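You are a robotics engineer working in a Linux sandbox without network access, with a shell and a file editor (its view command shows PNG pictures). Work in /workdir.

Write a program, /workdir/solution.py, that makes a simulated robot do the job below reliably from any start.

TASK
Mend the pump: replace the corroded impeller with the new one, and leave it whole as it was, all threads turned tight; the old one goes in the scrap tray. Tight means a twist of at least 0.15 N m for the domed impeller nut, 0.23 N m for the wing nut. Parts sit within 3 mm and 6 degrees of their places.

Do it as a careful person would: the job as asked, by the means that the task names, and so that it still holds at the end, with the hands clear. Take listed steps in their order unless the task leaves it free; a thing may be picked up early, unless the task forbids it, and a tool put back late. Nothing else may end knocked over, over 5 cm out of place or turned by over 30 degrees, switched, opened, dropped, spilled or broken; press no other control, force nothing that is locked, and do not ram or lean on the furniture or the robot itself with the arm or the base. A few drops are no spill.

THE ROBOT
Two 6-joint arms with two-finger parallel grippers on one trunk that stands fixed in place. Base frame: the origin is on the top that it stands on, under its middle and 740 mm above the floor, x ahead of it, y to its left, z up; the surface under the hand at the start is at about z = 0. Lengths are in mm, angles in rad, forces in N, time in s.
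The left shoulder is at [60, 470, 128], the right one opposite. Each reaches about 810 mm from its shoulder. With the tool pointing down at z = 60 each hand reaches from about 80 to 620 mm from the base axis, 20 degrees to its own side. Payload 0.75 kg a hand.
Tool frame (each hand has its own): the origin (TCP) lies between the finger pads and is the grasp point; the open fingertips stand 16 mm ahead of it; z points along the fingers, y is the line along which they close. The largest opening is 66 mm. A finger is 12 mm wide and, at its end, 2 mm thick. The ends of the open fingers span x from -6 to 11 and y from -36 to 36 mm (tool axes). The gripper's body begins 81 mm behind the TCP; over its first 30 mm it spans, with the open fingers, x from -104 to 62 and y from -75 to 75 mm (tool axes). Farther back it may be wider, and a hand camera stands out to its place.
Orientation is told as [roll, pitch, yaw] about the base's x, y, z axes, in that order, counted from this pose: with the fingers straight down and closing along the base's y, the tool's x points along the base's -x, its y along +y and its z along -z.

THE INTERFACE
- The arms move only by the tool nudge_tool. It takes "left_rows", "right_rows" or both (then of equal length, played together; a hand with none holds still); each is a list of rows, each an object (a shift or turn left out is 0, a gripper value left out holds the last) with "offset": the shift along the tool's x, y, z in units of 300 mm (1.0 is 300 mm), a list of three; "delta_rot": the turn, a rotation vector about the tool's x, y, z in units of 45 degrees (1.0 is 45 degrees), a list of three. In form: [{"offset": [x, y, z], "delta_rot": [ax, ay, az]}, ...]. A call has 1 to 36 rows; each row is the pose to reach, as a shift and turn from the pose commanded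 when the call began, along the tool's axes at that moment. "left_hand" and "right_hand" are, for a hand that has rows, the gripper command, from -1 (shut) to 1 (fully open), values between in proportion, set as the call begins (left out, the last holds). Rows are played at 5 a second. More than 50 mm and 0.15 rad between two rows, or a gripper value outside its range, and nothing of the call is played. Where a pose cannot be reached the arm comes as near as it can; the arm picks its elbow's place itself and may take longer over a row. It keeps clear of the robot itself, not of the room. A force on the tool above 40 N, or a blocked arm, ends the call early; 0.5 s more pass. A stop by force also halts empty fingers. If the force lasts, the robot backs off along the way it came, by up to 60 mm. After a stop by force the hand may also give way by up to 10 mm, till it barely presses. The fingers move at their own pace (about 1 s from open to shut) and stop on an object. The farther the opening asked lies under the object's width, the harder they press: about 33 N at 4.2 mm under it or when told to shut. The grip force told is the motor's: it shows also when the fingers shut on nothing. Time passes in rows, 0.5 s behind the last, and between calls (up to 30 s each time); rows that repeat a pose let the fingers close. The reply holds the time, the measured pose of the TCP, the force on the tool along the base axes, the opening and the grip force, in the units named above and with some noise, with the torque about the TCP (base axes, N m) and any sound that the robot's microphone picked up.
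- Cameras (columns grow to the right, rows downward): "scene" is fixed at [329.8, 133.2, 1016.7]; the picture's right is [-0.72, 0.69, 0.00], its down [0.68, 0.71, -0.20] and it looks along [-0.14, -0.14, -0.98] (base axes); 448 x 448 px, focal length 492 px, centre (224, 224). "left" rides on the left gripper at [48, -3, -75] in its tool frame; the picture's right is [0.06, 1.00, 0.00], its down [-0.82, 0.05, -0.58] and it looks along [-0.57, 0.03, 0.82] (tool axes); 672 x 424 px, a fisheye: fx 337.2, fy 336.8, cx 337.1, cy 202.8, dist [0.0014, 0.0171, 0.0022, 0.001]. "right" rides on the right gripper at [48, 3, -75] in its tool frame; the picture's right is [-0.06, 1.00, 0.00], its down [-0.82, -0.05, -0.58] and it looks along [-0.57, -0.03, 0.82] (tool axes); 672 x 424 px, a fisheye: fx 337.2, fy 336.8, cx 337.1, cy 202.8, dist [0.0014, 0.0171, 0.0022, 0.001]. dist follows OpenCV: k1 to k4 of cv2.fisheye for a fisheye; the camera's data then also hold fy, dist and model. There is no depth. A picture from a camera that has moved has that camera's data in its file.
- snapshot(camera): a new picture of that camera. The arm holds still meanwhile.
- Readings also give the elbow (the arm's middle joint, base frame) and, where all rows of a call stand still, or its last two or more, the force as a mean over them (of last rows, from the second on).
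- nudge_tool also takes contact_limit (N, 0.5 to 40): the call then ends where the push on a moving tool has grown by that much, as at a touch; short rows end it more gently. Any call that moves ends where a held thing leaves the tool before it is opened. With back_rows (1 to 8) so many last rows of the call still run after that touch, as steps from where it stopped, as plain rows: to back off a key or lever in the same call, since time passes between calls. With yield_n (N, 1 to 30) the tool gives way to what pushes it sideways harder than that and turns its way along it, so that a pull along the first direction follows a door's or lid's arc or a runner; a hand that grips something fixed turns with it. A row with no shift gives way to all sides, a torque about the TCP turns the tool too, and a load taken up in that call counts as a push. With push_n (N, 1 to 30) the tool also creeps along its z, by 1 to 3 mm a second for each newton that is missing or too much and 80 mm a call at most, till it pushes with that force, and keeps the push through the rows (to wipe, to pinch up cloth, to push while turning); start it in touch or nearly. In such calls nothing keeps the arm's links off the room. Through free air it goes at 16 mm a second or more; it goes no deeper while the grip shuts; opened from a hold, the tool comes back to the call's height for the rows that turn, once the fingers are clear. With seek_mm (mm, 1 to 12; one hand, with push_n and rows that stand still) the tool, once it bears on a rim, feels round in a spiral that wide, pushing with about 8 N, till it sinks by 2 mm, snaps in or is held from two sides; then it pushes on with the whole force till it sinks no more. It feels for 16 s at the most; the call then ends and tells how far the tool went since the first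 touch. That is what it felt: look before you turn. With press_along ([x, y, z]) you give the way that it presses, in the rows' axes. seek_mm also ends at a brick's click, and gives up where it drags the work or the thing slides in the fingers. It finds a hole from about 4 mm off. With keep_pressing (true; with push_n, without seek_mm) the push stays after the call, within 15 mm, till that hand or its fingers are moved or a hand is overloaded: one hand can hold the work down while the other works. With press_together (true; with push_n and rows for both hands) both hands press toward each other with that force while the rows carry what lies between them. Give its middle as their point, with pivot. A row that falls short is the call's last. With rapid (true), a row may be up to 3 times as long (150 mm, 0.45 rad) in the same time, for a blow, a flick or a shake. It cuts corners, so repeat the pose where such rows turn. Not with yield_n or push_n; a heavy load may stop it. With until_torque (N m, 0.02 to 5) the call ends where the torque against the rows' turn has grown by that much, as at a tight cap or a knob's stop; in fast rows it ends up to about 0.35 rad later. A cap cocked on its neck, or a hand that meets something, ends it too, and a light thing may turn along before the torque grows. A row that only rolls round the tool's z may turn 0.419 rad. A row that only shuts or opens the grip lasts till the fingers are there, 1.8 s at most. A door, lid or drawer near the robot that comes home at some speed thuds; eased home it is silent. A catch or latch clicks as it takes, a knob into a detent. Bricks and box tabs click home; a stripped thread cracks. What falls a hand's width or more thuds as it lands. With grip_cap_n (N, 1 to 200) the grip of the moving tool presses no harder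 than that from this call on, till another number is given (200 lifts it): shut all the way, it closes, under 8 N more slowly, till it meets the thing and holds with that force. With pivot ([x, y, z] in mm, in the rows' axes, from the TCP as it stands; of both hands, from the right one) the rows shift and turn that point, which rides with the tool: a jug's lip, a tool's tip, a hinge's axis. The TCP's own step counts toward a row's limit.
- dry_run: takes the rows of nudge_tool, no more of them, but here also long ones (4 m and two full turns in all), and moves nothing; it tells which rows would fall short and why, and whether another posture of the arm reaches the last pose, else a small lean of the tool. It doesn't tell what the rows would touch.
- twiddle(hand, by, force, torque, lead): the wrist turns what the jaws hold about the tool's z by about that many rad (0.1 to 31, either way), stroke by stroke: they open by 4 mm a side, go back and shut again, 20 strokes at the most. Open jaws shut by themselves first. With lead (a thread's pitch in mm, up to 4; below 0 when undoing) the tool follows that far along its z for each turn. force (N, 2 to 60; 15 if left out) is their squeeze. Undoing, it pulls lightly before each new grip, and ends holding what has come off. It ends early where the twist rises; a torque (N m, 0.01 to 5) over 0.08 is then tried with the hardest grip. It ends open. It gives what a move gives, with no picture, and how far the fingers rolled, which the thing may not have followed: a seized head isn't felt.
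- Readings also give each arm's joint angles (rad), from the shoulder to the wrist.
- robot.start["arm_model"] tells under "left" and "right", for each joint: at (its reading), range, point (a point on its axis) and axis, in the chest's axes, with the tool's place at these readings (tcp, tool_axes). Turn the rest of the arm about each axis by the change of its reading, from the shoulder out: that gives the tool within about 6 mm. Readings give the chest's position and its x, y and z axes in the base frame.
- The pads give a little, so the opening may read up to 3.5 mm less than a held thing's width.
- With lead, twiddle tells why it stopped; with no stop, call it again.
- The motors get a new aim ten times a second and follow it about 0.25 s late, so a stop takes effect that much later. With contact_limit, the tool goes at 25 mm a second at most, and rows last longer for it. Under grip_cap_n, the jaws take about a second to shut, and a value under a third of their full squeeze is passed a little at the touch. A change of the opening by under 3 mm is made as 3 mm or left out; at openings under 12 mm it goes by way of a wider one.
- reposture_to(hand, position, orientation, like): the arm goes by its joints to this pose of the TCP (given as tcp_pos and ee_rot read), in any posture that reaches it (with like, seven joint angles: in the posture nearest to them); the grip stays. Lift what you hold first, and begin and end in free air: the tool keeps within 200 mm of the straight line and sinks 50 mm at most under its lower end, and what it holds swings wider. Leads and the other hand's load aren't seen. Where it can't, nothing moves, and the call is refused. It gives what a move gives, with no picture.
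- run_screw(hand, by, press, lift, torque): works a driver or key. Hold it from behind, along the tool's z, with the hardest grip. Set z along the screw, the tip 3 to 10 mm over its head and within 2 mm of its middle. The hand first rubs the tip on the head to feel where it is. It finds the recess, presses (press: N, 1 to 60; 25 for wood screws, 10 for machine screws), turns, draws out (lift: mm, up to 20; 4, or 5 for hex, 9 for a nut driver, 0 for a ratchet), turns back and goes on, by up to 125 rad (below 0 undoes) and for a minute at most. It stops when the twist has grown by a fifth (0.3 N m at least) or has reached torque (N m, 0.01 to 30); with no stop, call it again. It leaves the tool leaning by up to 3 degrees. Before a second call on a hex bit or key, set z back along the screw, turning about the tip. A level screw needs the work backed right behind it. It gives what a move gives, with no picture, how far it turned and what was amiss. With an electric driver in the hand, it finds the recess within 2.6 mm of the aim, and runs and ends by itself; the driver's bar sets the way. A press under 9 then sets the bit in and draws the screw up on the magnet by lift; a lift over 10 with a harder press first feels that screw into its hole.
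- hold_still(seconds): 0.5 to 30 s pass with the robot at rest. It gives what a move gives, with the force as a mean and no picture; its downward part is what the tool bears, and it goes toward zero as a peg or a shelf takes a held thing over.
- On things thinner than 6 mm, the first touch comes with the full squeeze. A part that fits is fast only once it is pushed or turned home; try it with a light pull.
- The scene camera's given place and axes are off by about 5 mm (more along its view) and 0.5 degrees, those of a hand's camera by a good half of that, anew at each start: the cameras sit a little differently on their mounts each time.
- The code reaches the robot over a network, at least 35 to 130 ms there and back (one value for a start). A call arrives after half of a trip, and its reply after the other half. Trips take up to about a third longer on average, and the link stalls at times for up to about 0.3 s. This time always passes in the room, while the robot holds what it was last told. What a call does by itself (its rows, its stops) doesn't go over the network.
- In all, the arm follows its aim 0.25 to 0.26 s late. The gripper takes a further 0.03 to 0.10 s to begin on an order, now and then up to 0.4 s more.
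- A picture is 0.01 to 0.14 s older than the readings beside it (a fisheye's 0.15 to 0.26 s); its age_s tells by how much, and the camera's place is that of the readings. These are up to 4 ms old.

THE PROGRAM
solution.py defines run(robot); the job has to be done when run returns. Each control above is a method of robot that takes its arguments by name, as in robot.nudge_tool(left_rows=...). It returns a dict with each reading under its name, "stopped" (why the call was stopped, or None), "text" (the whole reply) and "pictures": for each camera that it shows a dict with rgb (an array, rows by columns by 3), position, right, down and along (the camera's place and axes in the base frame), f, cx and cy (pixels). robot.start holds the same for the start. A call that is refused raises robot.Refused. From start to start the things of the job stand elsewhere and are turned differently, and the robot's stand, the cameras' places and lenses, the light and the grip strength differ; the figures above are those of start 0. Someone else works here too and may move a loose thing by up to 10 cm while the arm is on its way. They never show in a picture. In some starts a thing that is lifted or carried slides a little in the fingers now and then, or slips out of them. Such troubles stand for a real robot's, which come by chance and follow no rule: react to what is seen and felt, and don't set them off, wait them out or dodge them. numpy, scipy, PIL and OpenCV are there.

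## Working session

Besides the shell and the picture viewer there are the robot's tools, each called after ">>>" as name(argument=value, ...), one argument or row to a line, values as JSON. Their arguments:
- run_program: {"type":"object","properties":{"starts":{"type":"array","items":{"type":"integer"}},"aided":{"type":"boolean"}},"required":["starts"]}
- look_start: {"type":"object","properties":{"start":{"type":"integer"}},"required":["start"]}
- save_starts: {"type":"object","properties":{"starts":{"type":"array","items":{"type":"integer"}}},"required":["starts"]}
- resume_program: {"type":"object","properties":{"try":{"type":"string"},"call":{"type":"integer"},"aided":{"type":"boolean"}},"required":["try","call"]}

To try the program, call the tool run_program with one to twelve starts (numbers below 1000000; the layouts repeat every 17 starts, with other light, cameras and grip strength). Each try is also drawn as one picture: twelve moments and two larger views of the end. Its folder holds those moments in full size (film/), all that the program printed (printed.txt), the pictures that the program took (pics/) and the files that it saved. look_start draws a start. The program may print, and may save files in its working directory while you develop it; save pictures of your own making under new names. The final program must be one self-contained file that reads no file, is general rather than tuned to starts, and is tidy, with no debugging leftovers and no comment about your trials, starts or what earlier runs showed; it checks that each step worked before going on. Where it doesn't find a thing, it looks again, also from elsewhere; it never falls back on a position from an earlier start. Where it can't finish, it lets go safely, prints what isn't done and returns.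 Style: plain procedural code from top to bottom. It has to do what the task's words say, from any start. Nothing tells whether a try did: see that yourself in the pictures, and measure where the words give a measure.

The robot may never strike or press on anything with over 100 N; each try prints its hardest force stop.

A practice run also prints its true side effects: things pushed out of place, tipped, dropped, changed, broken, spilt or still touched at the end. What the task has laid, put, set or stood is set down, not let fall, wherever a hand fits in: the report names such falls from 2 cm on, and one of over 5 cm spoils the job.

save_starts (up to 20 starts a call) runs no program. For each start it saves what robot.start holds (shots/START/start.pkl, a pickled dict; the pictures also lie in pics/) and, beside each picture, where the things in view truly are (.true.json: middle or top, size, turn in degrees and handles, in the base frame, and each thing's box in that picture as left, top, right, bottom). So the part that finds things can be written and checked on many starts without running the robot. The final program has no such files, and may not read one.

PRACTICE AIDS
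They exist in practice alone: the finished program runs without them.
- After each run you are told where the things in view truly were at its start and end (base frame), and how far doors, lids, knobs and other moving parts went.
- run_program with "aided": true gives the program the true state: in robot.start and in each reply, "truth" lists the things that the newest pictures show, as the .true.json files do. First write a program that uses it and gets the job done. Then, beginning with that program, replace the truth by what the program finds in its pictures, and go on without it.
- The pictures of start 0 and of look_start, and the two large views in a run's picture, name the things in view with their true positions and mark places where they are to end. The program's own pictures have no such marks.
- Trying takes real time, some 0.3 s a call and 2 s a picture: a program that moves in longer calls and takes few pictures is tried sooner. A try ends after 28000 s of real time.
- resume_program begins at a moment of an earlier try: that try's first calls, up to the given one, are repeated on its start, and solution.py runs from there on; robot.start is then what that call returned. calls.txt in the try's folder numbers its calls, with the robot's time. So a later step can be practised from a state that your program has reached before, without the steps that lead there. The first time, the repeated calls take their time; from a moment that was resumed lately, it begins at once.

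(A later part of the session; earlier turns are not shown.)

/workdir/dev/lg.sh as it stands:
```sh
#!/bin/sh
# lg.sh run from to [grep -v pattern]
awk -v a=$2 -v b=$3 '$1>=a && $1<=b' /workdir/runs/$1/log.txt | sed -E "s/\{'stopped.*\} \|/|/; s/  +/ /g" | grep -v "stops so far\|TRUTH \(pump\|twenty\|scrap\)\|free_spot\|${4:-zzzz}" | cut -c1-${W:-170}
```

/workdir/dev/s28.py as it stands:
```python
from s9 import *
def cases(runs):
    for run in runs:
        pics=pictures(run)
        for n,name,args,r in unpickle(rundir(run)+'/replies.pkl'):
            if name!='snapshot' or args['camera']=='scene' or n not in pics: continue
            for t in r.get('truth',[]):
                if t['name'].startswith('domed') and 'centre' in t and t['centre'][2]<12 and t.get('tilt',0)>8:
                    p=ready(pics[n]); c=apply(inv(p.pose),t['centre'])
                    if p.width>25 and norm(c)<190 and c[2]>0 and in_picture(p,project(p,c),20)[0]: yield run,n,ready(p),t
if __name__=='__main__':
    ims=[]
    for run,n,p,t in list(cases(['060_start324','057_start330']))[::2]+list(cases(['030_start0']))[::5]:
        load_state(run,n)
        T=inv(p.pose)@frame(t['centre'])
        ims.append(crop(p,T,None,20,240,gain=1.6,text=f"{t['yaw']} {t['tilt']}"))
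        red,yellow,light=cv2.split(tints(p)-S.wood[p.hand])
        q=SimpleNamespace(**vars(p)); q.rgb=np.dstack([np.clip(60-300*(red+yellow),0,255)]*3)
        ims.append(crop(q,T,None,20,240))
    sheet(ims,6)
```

```bash
cd /workdir/dev; W=190 ./lg.sh 091_start352 329 390 "fit WING\|fit DOMED\|free_spot\|TRUTH shaft" | awk '!/fit IMPELLER/ || /score 0.[4-9]/' | head -110; echo; W=190 ./lg.sh 092_start352 329 356 "fit \|free_spot\|TRUTH shaft" | head -60
```

```text
 329 640.5 PRINT 76 30 (147.0, 2.0, 127.0, 109.0, 54)
 329 640.5 ======== step 5 scrap corroded impeller cpu 1
 329 640.5 > hunt corroded impeller
 330 645.5 - travel left [310.1 399.5 320. ] yaw -0.0 lean 0.0 => None | l [312.6 406.2 316.2] yaw 0.7 lean 1.9 q6 0.29 F [-0.9, -0.8, -1.0] T [-0.05, -0.02, -0.02] w 42.2 g 0.0
 331 646.5 - travel right [ 309.9 -399.5 320. ] yaw -0.0 lean 0.0 => None | r [ 308.2 -399.7 322.3] yaw -0.0 lean 0.6 q6 0.16 F [-0.4, 0.1, -1.6] T [0.03, 0.04, 0.03] w 34.9 g 0.1
 332 646.5 - newcomers corroded impeller => [[147.4 -22.7 120. ]] 
 332 646.5 > inspect corroded impeller
 333 651.1 - travel right [147.4 -22.7 178. ] yaw -0.0 lean 0.0 42 => None | r [141.3 -21.5 175. ] yaw 0.1 lean 1.8 q6 1.29 F [0.4, -0.6, 0.8] T [-0.03, -0.02, 0.03] w 41.8 g 0.0
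 334 651.1 fit IMPELLER pic334 score 0.46 n 134 [272. 254.3 3.2] yaw 16.9 lean 0.0 off [ 0.6 1.6 1.3 -0. -0. -0.1]
 334 651.1 fit IMPELLER pic334 score 0.43 n 148 [127.4 -20.9 122.4] yaw 52.6 lean 0.3 off 
 334 651.1 fit IMPELLER pic334 score 0.47 n 150 [127.1 -19.3 128.6] yaw 3.9 lean 15.7 off 
 334 651.1 fit IMPELLER pic334 score 0.55 n 148 [126.8 -19.6 130.6] yaw 12.8 lean 2.9 off 
 334 651.1 fit IMPELLER pic334 score 0.57 n 149 [126.8 -19.6 130.9] yaw 12.9 lean 2.2 off 
 334 651.1 fit IMPELLER pic334 score 0.55 n 148 [126.8 -19.6 130.8] yaw 18.6 lean 1.8 off 
 334 651.1 - see_loose pic334 corroded impeller => False 
 335 659.7 - travel right [ 309.9 -399.5 320. ] yaw -0.0 lean 0.0 => None | r [ 311.6 -401.4 322.2] yaw 0.3 lean 1.5 q6 0.14 F [0.1, -0.7, -0.8] T [-0.02, -0.01, -0.01] w 41.8 g 0.0
 336 663.5 PRINT Mishap: the left hand does not get where it is sent.
 336 663.5 > back_off
 336 663.5 > hunt corroded impeller
 337 667.4 - travel left [310.1 399.5 320. ] yaw -0.0 lean 0.0 => None | l [328.8 395.4 309.3] yaw -0.1 lean 2.6 q6 0.32 F [-1.1, 0.2, -1.4] T [-0.01, -0.04, 0.02] w 65.9 g 0.2
 338 668.4 - travel right [ 309.9 -399.5 320. ] yaw -0.0 lean 0.0 => None | r [ 308.1 -400.7 321. ] yaw 0.3 lean 0.7 q6 0.16 F [2.0, 0.1, 1.1] T [-0.02, 0.03, 0.03] w 41.8 g 0.2
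 339 668.4 - newcomers corroded impeller => [[147.4 -22.7 120. ]] 
 339 668.4 > inspect corroded impeller
 340 673.0 - travel right [147.4 -22.7 178. ] yaw -30.0 lean 0.0 42 => None | r [136.5 -19.8 174. ] yaw -29.3 lean 1.2 q6 1.81 F [0.2, 1.1, 1.1] T [-0.05, -0.05, 0.07] w 41.8 g 0.0
 341 673.0 fit IMPELLER pic341 score 0.64 n 246 [272.7 255.8 2.8] yaw 17.4 lean 0.4 off [1.9 2.8 0.8 0.3 0.2 0.4]
 341 673.0 fit IMPELLER pic341 score 0.48 n 149 [128.2 -14.6 123.9] yaw 32.4 lean 25.6 off 
 341 673.0 fit IMPELLER pic341 score 0.48 n 152 [128.2 -15.1 123. ] yaw 3.5 lean 31.9 off 
 341 673.0 fit IMPELLER pic341 score 0.46 n 151 [128.3 -15. 123.1] yaw 20.5 lean 29.8 off 
 341 673.0 fit IMPELLER pic341 score 0.46 n 149 [128. -14.3 124.6] yaw 34.5 lean 27.3 off 
 341 673.0 - see_loose pic341 corroded impeller => False 
 342 679.5 - travel right [130.6 2.2 225. ] yaw -56.1 lean 0.0 66 => None | r [133. 2. 227.7] yaw -56.1 lean 0.4 q6 2.29 F [-0.2, -3.4, -1.8] T [0.01, -0.01, 0.04] w 65.7 g 0.0
 343 679.5 fit pump pic343 score 0.54 n 525 [136.4 -20.8 -0.6] yaw 90.8 lean 0.3 off [-0.6 0.1 -0.6 0.2 -0.2 -0. ]
 343 679.5 - back_on_pump pic343 corroded impeller => False 
 343 679.5 fit IMPELLER pic343 score 0.50 n 156 [131.1 -5.8 144.8] yaw 38.3 lean 0.2 off 
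 343 679.5 - find corroded impeller [pic343] [147.4 -22.7 120. ] 200 => True 
 343 679.5 > inspect corroded impeller
 344 685.9 - travel right [ 309.9 -399.5 320. ] yaw -0.0 lean 0.0 => None | r [ 308.9 -400.8 318.9] yaw -0.1 lean 1.6 q6 0.15 F [-1.6, 0.4, -1.8] T [0.02, -0.02, -0.03] w 65.7 g 0.1
 345 689.5 - travel left [117.2 18.2 185.7] yaw -60.0 lean 28.6 42 => None | l [113.2 29.3 206.4] yaw -61.1 lean 30.3 q6 0.62 F [-0.5, 1.9, -2.1] T [0.04, 0.01, 0.0] w 42.0 g 0.0
 346 689.5 fit IMPELLER pic346 score 0.48 n 158 [122.9 5.9 131. ] yaw 9.4 lean 1.2 off 
 346 689.5 fit IMPELLER pic346 score 0.49 n 157 [123.1 5.7 131.2] yaw -0.4 lean 2.1 off 
 346 689.5 fit IMPELLER pic346 score 0.48 n 161 [123.2 5.5 132.1] yaw 45.6 lean 1.6 off 
 346 689.5 fit IMPELLER pic346 score 0.50 n 156 [123. 6. 131.7] yaw -7.2 lean 2.2 off 
 346 689.5 fit IMPELLER pic346 score 0.49 n 156 [123. 5.9 131.7] yaw -6.8 lean 2.7 off 
 346 689.5 - see_loose pic346 corroded impeller => True 
 346 689.5 - plan corroded impeller left [109.2 165.6 4. ] => [ns, 59.14] 
 346 689.5 > take corroded impeller left ns
 347 697.4 - travel left [125.7 25. 187.2] yaw -96.8 lean 20.6 66 => None | l [126.8 28.5 182.8] yaw -96.8 lean 18.7 q6 -0.30 F [-0.9, 3.4, -0.1] T [-0.01, 0.01, 0.02] w 65.9 g 0.1
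 348 697.4 - see_loose pic348 corroded impeller => True 
 349 699.3 - travel left [131.8 16. 153.9] yaw -100.8 lean 20.6 66 => None | l [129.7 14.6 152.8] yaw -101.1 lean 20.3 q6 -0.43 F [-1.3, -0.2, 0.5] T [0.03, -0.03, -0.03] w 65.9 g 0.0
 350 699.3 - see_loose pic350 corroded impeller => True 
 351 699.3 TRUTH corroded impeller (149.0, 2.0, 127.0, 107.0, 53)
 357 707.0 - trim left [134.6 10.5 136.5] yaw -100.6 lean 20.6 1.00 => None | miss [-0.3 0.2 1.6 -0.3 0.9 1. ]
 358 707.0 TRUTH corroded impeller (147.0, 4.0, 128.0, 110.0, 59)
 358 708.5 PRINT Mishap: the fingers closed to 41.4 mm instead of 55.
 358 708.5 > back_off
 359 708.5 TRUTH corroded impeller (145.0, 10.0, 123.0, 107.0, 48)
 360 709.9 TRUTH corroded impeller (149.0, 14.0, 118.0, 83.0, 28)
 360 712.5 > hunt corroded impeller
 361 717.4 - travel left [310.1 399.5 320. ] yaw -0.0 lean 0.0 => None | l [327. 401.6 310.5] yaw 2.6 lean 2.8 q6 0.36 F [-1.5, 0.0, -1.5] T [-0.04, -0.02, -0.04] w 53.3 g 0.0
 362 718.4 - travel right [ 309.9 -399.5 320. ] yaw -0.0 lean 0.0 => None | r [ 309.8 -400.8 320.1] yaw -0.2 lean 0.0 q6 0.16 F [-1.5, -0.9, -1.6] T [0.0, -0.02, 0.03] w 65.7 g 0.0
 363 718.4 - newcomers corroded impeller => [[150.4 -8.1 120. ]] 
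 364 722.3 PRINT Mishap: the left hand does not get where it is sent.
 364 722.3 > back_off
 364 722.3 > hunt corroded impeller
 365 726.2 - travel left [310.1 399.5 320. ] yaw -0.0 lean 0.0 => None | l [311.3 387.2 312.5] yaw 0.2 lean 2.3 q6 0.38 F [-1.4, 0.0, -1.9] T [-0.01, -0.01, 0.03] w 65.9 g 0.0
 366 727.1 - travel right [ 309.9 -399.5 320. ] yaw -0.0 lean 0.0 => None | r [ 309.9 -400.3 318.6] yaw -0.2 lean 0.4 q6 0.17 F [1.0, 0.3, 1.2] T [0.01, 0.04, 0.01] w 65.7 g 0.0
 367 727.1 - newcomers corroded impeller => [[150.5 -7.9 120. ]] 
 368 731.1 PRINT Mishap: the left hand does not get where it is sent.
 368 731.1 > back_off
 368 731.1 > hunt corroded impeller
 369 735.0 PRINT Mishap: the left hand does not get where it is sent.
 369 735.0 > back_off
 369 735.0 > hunt corroded impeller
 370 736.5 - travel left [310.1 399.5 320. ] yaw -0.0 lean 0.0 => None | l [311.5 398.6 322.5] yaw -0.3 lean 0.0 q6 0.31 F [-1.2, -0.2, -2.5] T [-0.04, 0.01, 0.03] w 65.9 g 0.1
 371 737.5 - travel right [ 309.9 -399.5 320. ] yaw -0.0 lean 0.0 => None | r [ 308.7 -400. 323.3] yaw 0.2 lean 0.6 q6 0.16 F [-0.7, 1.0, -0.5] T [-0.03, 0.02, -0.05] w 65.7 g 0.0
 372 737.5 - newcomers corroded impeller => [[150.4 -8. 120. ]] 
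 373 741.5 PRINT Mishap: the left hand does not get where it is sent.
 373 741.5 > back_off
 373 741.5 > hunt corroded impeller
 374 745.2 PRINT Mishap: the left hand does not get where it is sent.
 374 745.2 > back_off
 374 745.2 > hunt corroded impeller
 375 746.8 - travel left [310.1 399.5 320. ] yaw -0.0 lean 0.0 => None | l [308.8 399.1 322.8] yaw 0.3 lean 0.7 q6 0.33 F [-1.3, -0.3, -1.1] T [-0.01, -0.05, 0.07] w 65.9 g 0.0
 376 747.8 - travel right [ 309.9 -399.5 320. ] yaw -0.0 lean 0.0 => None | r [ 309.8 -400.1 319.4] yaw 0.2 lean 0.1 q6 0.16 F [0.6, 0.7, 1.2] T [0.0, 0.01, 0.03] w 65.7 g 0.1
 377 747.8 - newcomers corroded impeller => [[150.6 -8.1 120. ]] 
 378 751.8 PRINT Mishap: the left hand does not get where it is sent.
 378 751.8 > back_off
 378 751.8 > hunt corroded impeller
 379 755.4 PRINT Mishap: the left hand does not get where it is sent.
 379 755.4 > back_off
 379 755.4 > hunt corroded impeller
 380 757.0 - travel left [310.1 399.5 320. ] yaw -0.0 lean 0.0 => None | l [310.1 398.9 324.2] yaw -0.0 lean 0.5 q6 0.32 F [-1.7, 1.2, -2.0] T [0.0, -0.02, 0.04] w 65.9 g 0.1
 381 758.0 - travel right [ 309.9 -399.5 320. ] yaw -0.0 lean 0.0 => None | r [ 310.4 -398.9 319.7] yaw -0.1 lean 0.3 q6 0.17 F [-0.4, -0.8, -1.2] T [-0.01, -0.03, 0.04] w 65.7 g 0.1
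 382 758.0 - newcomers corroded impeller => [[150.6 -7.9 120. ]] 
 383 762.0 PRINT Mishap: the left hand does not get where it is sent.
 383 762.0 > back_off
 383 762.0 > hunt corroded impeller
 384 765.7 PRINT Mishap: the left hand does not get where it is sent.
 384 765.7 > back_off
 384 765.7 > hunt corroded impeller
 385 767.2 - travel left [310.1 399.5 320. ] yaw -0.0 lean 0.0 => None | l [310.6 399.3 324.7] yaw -0.2 lean 0.6 q6 0.31 F [-1.3, -0.5, -1.7] T [0.05, -0.03, 0.0] w 65.9 g 0.0
 386 768.2 - travel right [ 309.9 -399.5 320. ] yaw -0.0 lean 0.0 => None | r [ 308.4 -400. 322. ] yaw -0.1 lean 0.4 q6 0.17 F [2.1, 1.1, 2.0] T [0.01, 0.01, -0.02] w 65.7 g 0.0
 387 768.2 - newcomers corroded impeller => [[150.7 -8.2 120. ]] 
 388 772.2 PRINT Mishap: the left hand does not get where it is sent.
 388 772.2 PRINT Stopped: it went wrong too often. Not done: put the corroded impeller in the scrap tray; fit the new impeller; screw the domed nut on; put the casing back; screw a wing nut 

 329 640.5 PRINT 90 56 (277.0, 59.0, 10.0, 156.0, 180)
 329 640.5 ======== step 5 scrap corroded impeller cpu 1
 329 640.5 > hunt corroded impeller
 330 645.3 - travel left [310.1 399.5 320. ] yaw -0.0 lean 0.0 => None | l [313.2 405.9 316.9] yaw 0.9 lean 1.9 q6 0.29 F [-0.8, -0.7, -1.0] T [-0.05, -0.03, -0.02] w 42.2 g 0.0
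 331 646.3 - travel right [ 309.9 -399.5 320. ] yaw -0.0 lean 0.0 => None | r [ 308.2 -399.7 322.3] yaw -0.0 lean 0.6 q6 0.16 F [-0.4, 0.1, -1.6] T [0.03, 0.04, 0.03] w 34.9 g 0.1
 332 646.3 - newcomers corroded impeller => [[277.3 57.6 10. ], [148.8 -32.2 120. ]] 
 332 646.3 > inspect corroded impeller
 333 650.9 - travel right [148.8 -32.2 178. ] yaw -0.0 lean 0.0 42 => None | r [142.6 -31.5 175. ] yaw 0.3 lean 1.7 q6 1.28 F [1.3, -1.1, 1.4] T [-0.03, 0.02, 0.04] w 41.8 g 0.0
 334 650.9 - see_loose pic334 corroded impeller => True 
 334 650.9 - plan corroded impeller left [109.2 165.6 4. ] => [ns, 60.53] 
 334 650.9 > take corroded impeller left ns
 335 662.5 - travel right [ 309.9 -399.5 320. ] yaw -0.0 lean 0.0 => None | r [ 312.3 -401. 322.7] yaw 0.4 lean 1.6 q6 0.14 F [-1.6, 0.2, -0.8] T [-0.01, -0.04, -0.01] w 41.8 g 0.0
 336 668.3 PRINT Mishap: the left hand does not get where it is sent.
 336 668.3 > back_off
 336 668.3 - plan corroded impeller left [109.2 165.6 4. ] => [ns, 60.67] 
 336 668.3 > take corroded impeller left ns
 337 672.0 - travel left [116.4 -12.1 189. ] yaw -148.1 lean 12.6 66 => None | l [115. -14.8 181.7] yaw -148.9 lean 11.8 q6 -1.04 F [-0.1, -3.6, 0.6] T [0.01, -0.02, 0.03] w 65.9 g 0.0
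 338 672.0 - see_loose pic338 corroded impeller => False 
 338 672.0 PRINT Mishap: the corroded impeller is not where it was.
 338 672.0 > back_off
 338 672.0 > hunt corroded impeller
 339 678.1 - travel left [310.1 399.5 320. ] yaw -0.0 lean 0.0 => None | l [320.9 398.1 317.8] yaw 0.6 lean 2.4 q6 0.34 F [-1.6, -1.1, -1.7] T [0.01, 0.03, 0.0] w 65.9 g 0.1
 340 679.1 - travel right [ 309.9 -399.5 320. ] yaw -0.0 lean 0.0 => None | r [ 308.3 -400.7 321.1] yaw -0.0 lean 0.5 q6 0.16 F [1.7, 0.4, 1.4] T [0.01, 0.02, 0.03] w 41.8 g 0.0
 341 679.1 - newcomers corroded impeller => [[277.2 57.8 10. ], [148.8 -32.1 120. ]] 
 341 679.1 > inspect corroded impeller
 342 683.6 - travel right [148.8 -32.1 178. ] yaw 60.0 lean 0.0 42 => None | r [138.7 -30.4 173. ] yaw 60.3 lean 1.3 q6 0.24 F [-0.3, -0.5, 0.4] T [0.0, -0.02, -0.04] w 41.8 g 0.1
 343 683.6 - see_loose pic343 corroded impeller => True 
 343 683.6 - plan corroded impeller left [109.2 165.6 4. ] => [ns, 61.37] 
 343 683.6 > take corroded impeller left ns
 344 693.4 - travel right [ 309.9 -399.5 320. ] yaw -0.0 lean 0.0 => None | r [ 309.3 -404.3 319.9] yaw 0.2 lean 1.1 q6 0.14 F [-1.3, -0.3, -1.1] T [-0.07, 0.02, -0.01] w 41.8 g 0.1
 345 697.9 - travel left [118.7 -28.6 187.6] yaw -103.9 lean 11.8 66 => None | l [119.4 -20.4 203.1] yaw -103.4 lean 11.5 q6 -0.26 F [0.4, 3.7, -0.8] T [-0.05, 0.04, 0.0] w 65.9 g 0.1
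 346 697.9 - see_loose pic346 corroded impeller => False 
 346 697.9 PRINT Mishap: the corroded impeller is not where it was.
 346 697.9 > back_off
 346 697.9 > hunt corroded impeller
 347 702.6 - travel left [310.1 399.5 320. ] yaw -0.0 lean 0.0 => None | l [321.6 395.8 313.1] yaw 0.4 lean 2.6 q6 0.34 F [-1.7, 1.1, -0.8] T [-0.04, -0.05, -0.05] w 65.9 g 0.2
 348 703.5 - travel right [ 309.9 -399.5 320. ] yaw -0.0 lean 0.0 => None | r [ 310.6 -399.2 321.1] yaw -0.0 lean 0.1 q6 0.17 F [-1.7, -1.1, -1.1] T [0.03, -0.01, 0.03] w 41.8 g 0.0
 349 703.5 - newcomers corroded impeller => [[277.3 57.8 10. ], [148.8 -32.1 120. ]] 
 349 703.5 > inspect corroded impeller
 350 708.5 - travel left [277.3 57.8 68. ] yaw -0.0 lean 0.0 42 => None | l [279.5 60.2 80.8] yaw 0.1 lean 1.5 q6 1.10 F [0.0, 0.2, 1.4] T [0.03, 0.03, 0.0] w 42.0 g 0.0
 351 708.5 - see_loose pic351 corroded impeller => True 
 351 708.5 - plan corroded impeller left [109.2 165.6 4. ] => [ns, 57.92] 
 351 708.5 > take corroded impeller left ns
 352 716.0 - travel left [272.2 69.7 81.1] yaw -98.8 lean 11.5 66 => None | l [268.8 71.2 76.2] yaw -99.1 lean 11.0 q6 -0.73 F [1.6, -2.4, -0.4] T [0.05, 0.03, 0.02] w 65.9 g 0.0
 353 716.0 - see_loose pic353 corroded impeller => True 
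 354 717.8 - travel left [272.1 64.5 48.8] yaw -98.8 lean 11.5 66 => None | l [270.4 63.4 52.7] yaw -99.2 lean 11.6 q6 -0.74 F [0.2, 0.0, 1.0] T [0.05, -0.01, -0.04] w 65.9 g 0.0
 355 717.8 - see_loose pic355 corroded impeller => True 
```

```bash
cd /workdir/dev; cat mont.py | head -30; ls ../runs/091_start352/pics | head -30; cat s29.py | head -40
```

```text
import sys, numpy as np
from PIL import Image, ImageDraw
# usage: mont.py out cols scale files...
out, cols, sc = sys.argv[1], int(sys.argv[2]), float(sys.argv[3])
ims=[]
for f in sys.argv[4:]:
    crop=None
    if '@' in f:
        f,c=f.split('@'); crop=tuple(map(int,c.split(',')))
    im=Image.open(f).convert('RGB')
    if crop: im=im.crop(crop)
    im=im.resize((int(im.width*sc),int(im.height*sc)),Image.LANCZOS if sc<1 else Image.BICUBIC)
    ImageDraw.Draw(im).text((3,3),'/'.join(f.split('/')[-3:]).replace('pics/',''),fill=(0,255,0))
    ims.append(im)
w=max(i.width for i in ims);h=max(i.height for i in ims)
rows=(len(ims)+cols-1)//cols
M=Image.new('RGB',(w*cols,h*rows))
for k,i in enumerate(ims): M.paste(i,((k%cols)*w,(k//cols)*h))
M.save(out)
393_scene.json
393_scene.png
395_right.json
395_right.png
400_scene.json
400_scene.png
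402_right.json
402_right.png
404_right.json
404_right.png
407_left.json
407_left.png
409_left.json
409_left.png
411_left.json
411_left.png
425_scene.json
425_scene.png
429_scene.json
429_scene.png
434_scene.json
434_scene.png
439_scene.json
439_scene.png
444_scene.json
444_scene.png
449_scene.json
449_scene.png
from s28 import *
import os
def evaluate(runs, show=True, step=1):
    rows=[]; ims=[]
    for run,n,p,t in list(cases(runs))[::step]:
        load_state(run,n); S.dice=np.random.default_rng(n)
        d=S.dome; d.hand=None; d.mounted=False; d.lost=False
        for w in S.things:
            if w.hand: w.T,w.hand=frame([900,0,0]),None
        d.T=upright(np.array(t['centre'])+[2,-2,-10]); t0=time.time()
        ok=see_loose(p,d,wide=True)
        a=d.T[:3,2]; el=np.degrees(np.arccos(np.clip(a[2],-1,1))); az=np.degrees(np.arctan2(a[1],a[0]))
        err=abs(wrap(az-t['yaw']-90,180)) if t['tilt']==90 else 0
        good=ok and abs(el-t['tilt'])<8 and err<12
        rows.append((good,ok))
        txt=f"{'ok' if good else 'BAD'} el {el:.0f} az {az:.0f} e{err:.0f}"
        if show: print(run,n,ok,t['tilt'],txt,(middle(d)-t['centre']).round(1),f'{time.time()-t0:.1f}s')
        ims.append(crop(p,inv(p.pose)@d.T,d.shape,20,180,mid=(0,0,10),gain=1.4)); cv2.putText(ims[-1],txt,(2,174),0,.4,(0,255,255) if good else (0,0,255))
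    print('good',sum(r[0] for r in rows),'seen',sum(r[1] for r in rows),'of',len(rows))
    sheet(ims,8)
if __name__=='__main__': evaluate(sys.argv[1:] or ['060_start324','057_start330','030_start0','029_start0'])
```

```bash
cd /workdir; ls; ls dev
```

```text
__pycache__
dev
pics
runs
shots
solution.py
start0
arg.txt
ba.py
ba1.py
ba2.py
ba3.py
ba4.py
ba5.py
base.py
build.sh
core.py
core_025.py
core_026.py
core_029.py
core_032.py
core_034.py
core_036.py
core_039.py
core_048.py
core_054.py
core_057.py
core_060.py
core_061.py
core_067.py
core_ctx3.py
dbg.py
dbg_ctx3.py
drops.txt
e1.py
e2.py
e3.py
e4.py
ed.py
fing.py
fing2.py
fit1.py
fit2.py
fit3.py
jobs.txt
keyset.pkl
lg.sh
main.py
main_025.py
main_026.py
main_029.py
main_032.py
main_034.py
main_036.py
main_039.py
main_048.py
main_054.py
main_057.py
main_060.py
main_061.py
main_067.py
mont.py
o2.py
off.py
plain_040.py
prog.py
s1.py
s10.py
s11.py
s12.py
s13.py
s14.py
s15.py
s16.py
s17.py
s18.py
s19.py
s2.py
s20.py
s21.py
s22.py
s23.py
s24.py
s25.py
s26.py
s27.py
s28.py
s29.py
s3.py
s30.py
s31.py
s32.py
s33.py
s34.py
s35.py
s36.py
s38.py
s39.py
s4.py
s5.py
s6.py
s7.py
s8.py
s9.py
startpics.pkl
vf.py
vg.py
vis.py
x1.py
x10.py
x11.py
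x12.py
x13.py
x14.py
x15.py
x2.py
x20.py
x21.py
x22.py
x23.py
x3.py
x30.py
x31.py
x32.py
x33.py
x34.py
x35.py
x36.py
x37.py
x38.py
x39.py
x4.py
x5.py
x6.py
x7.py
x8.py
x9.py
xd.py
xdrop.py
xe.py
xlib.py
```

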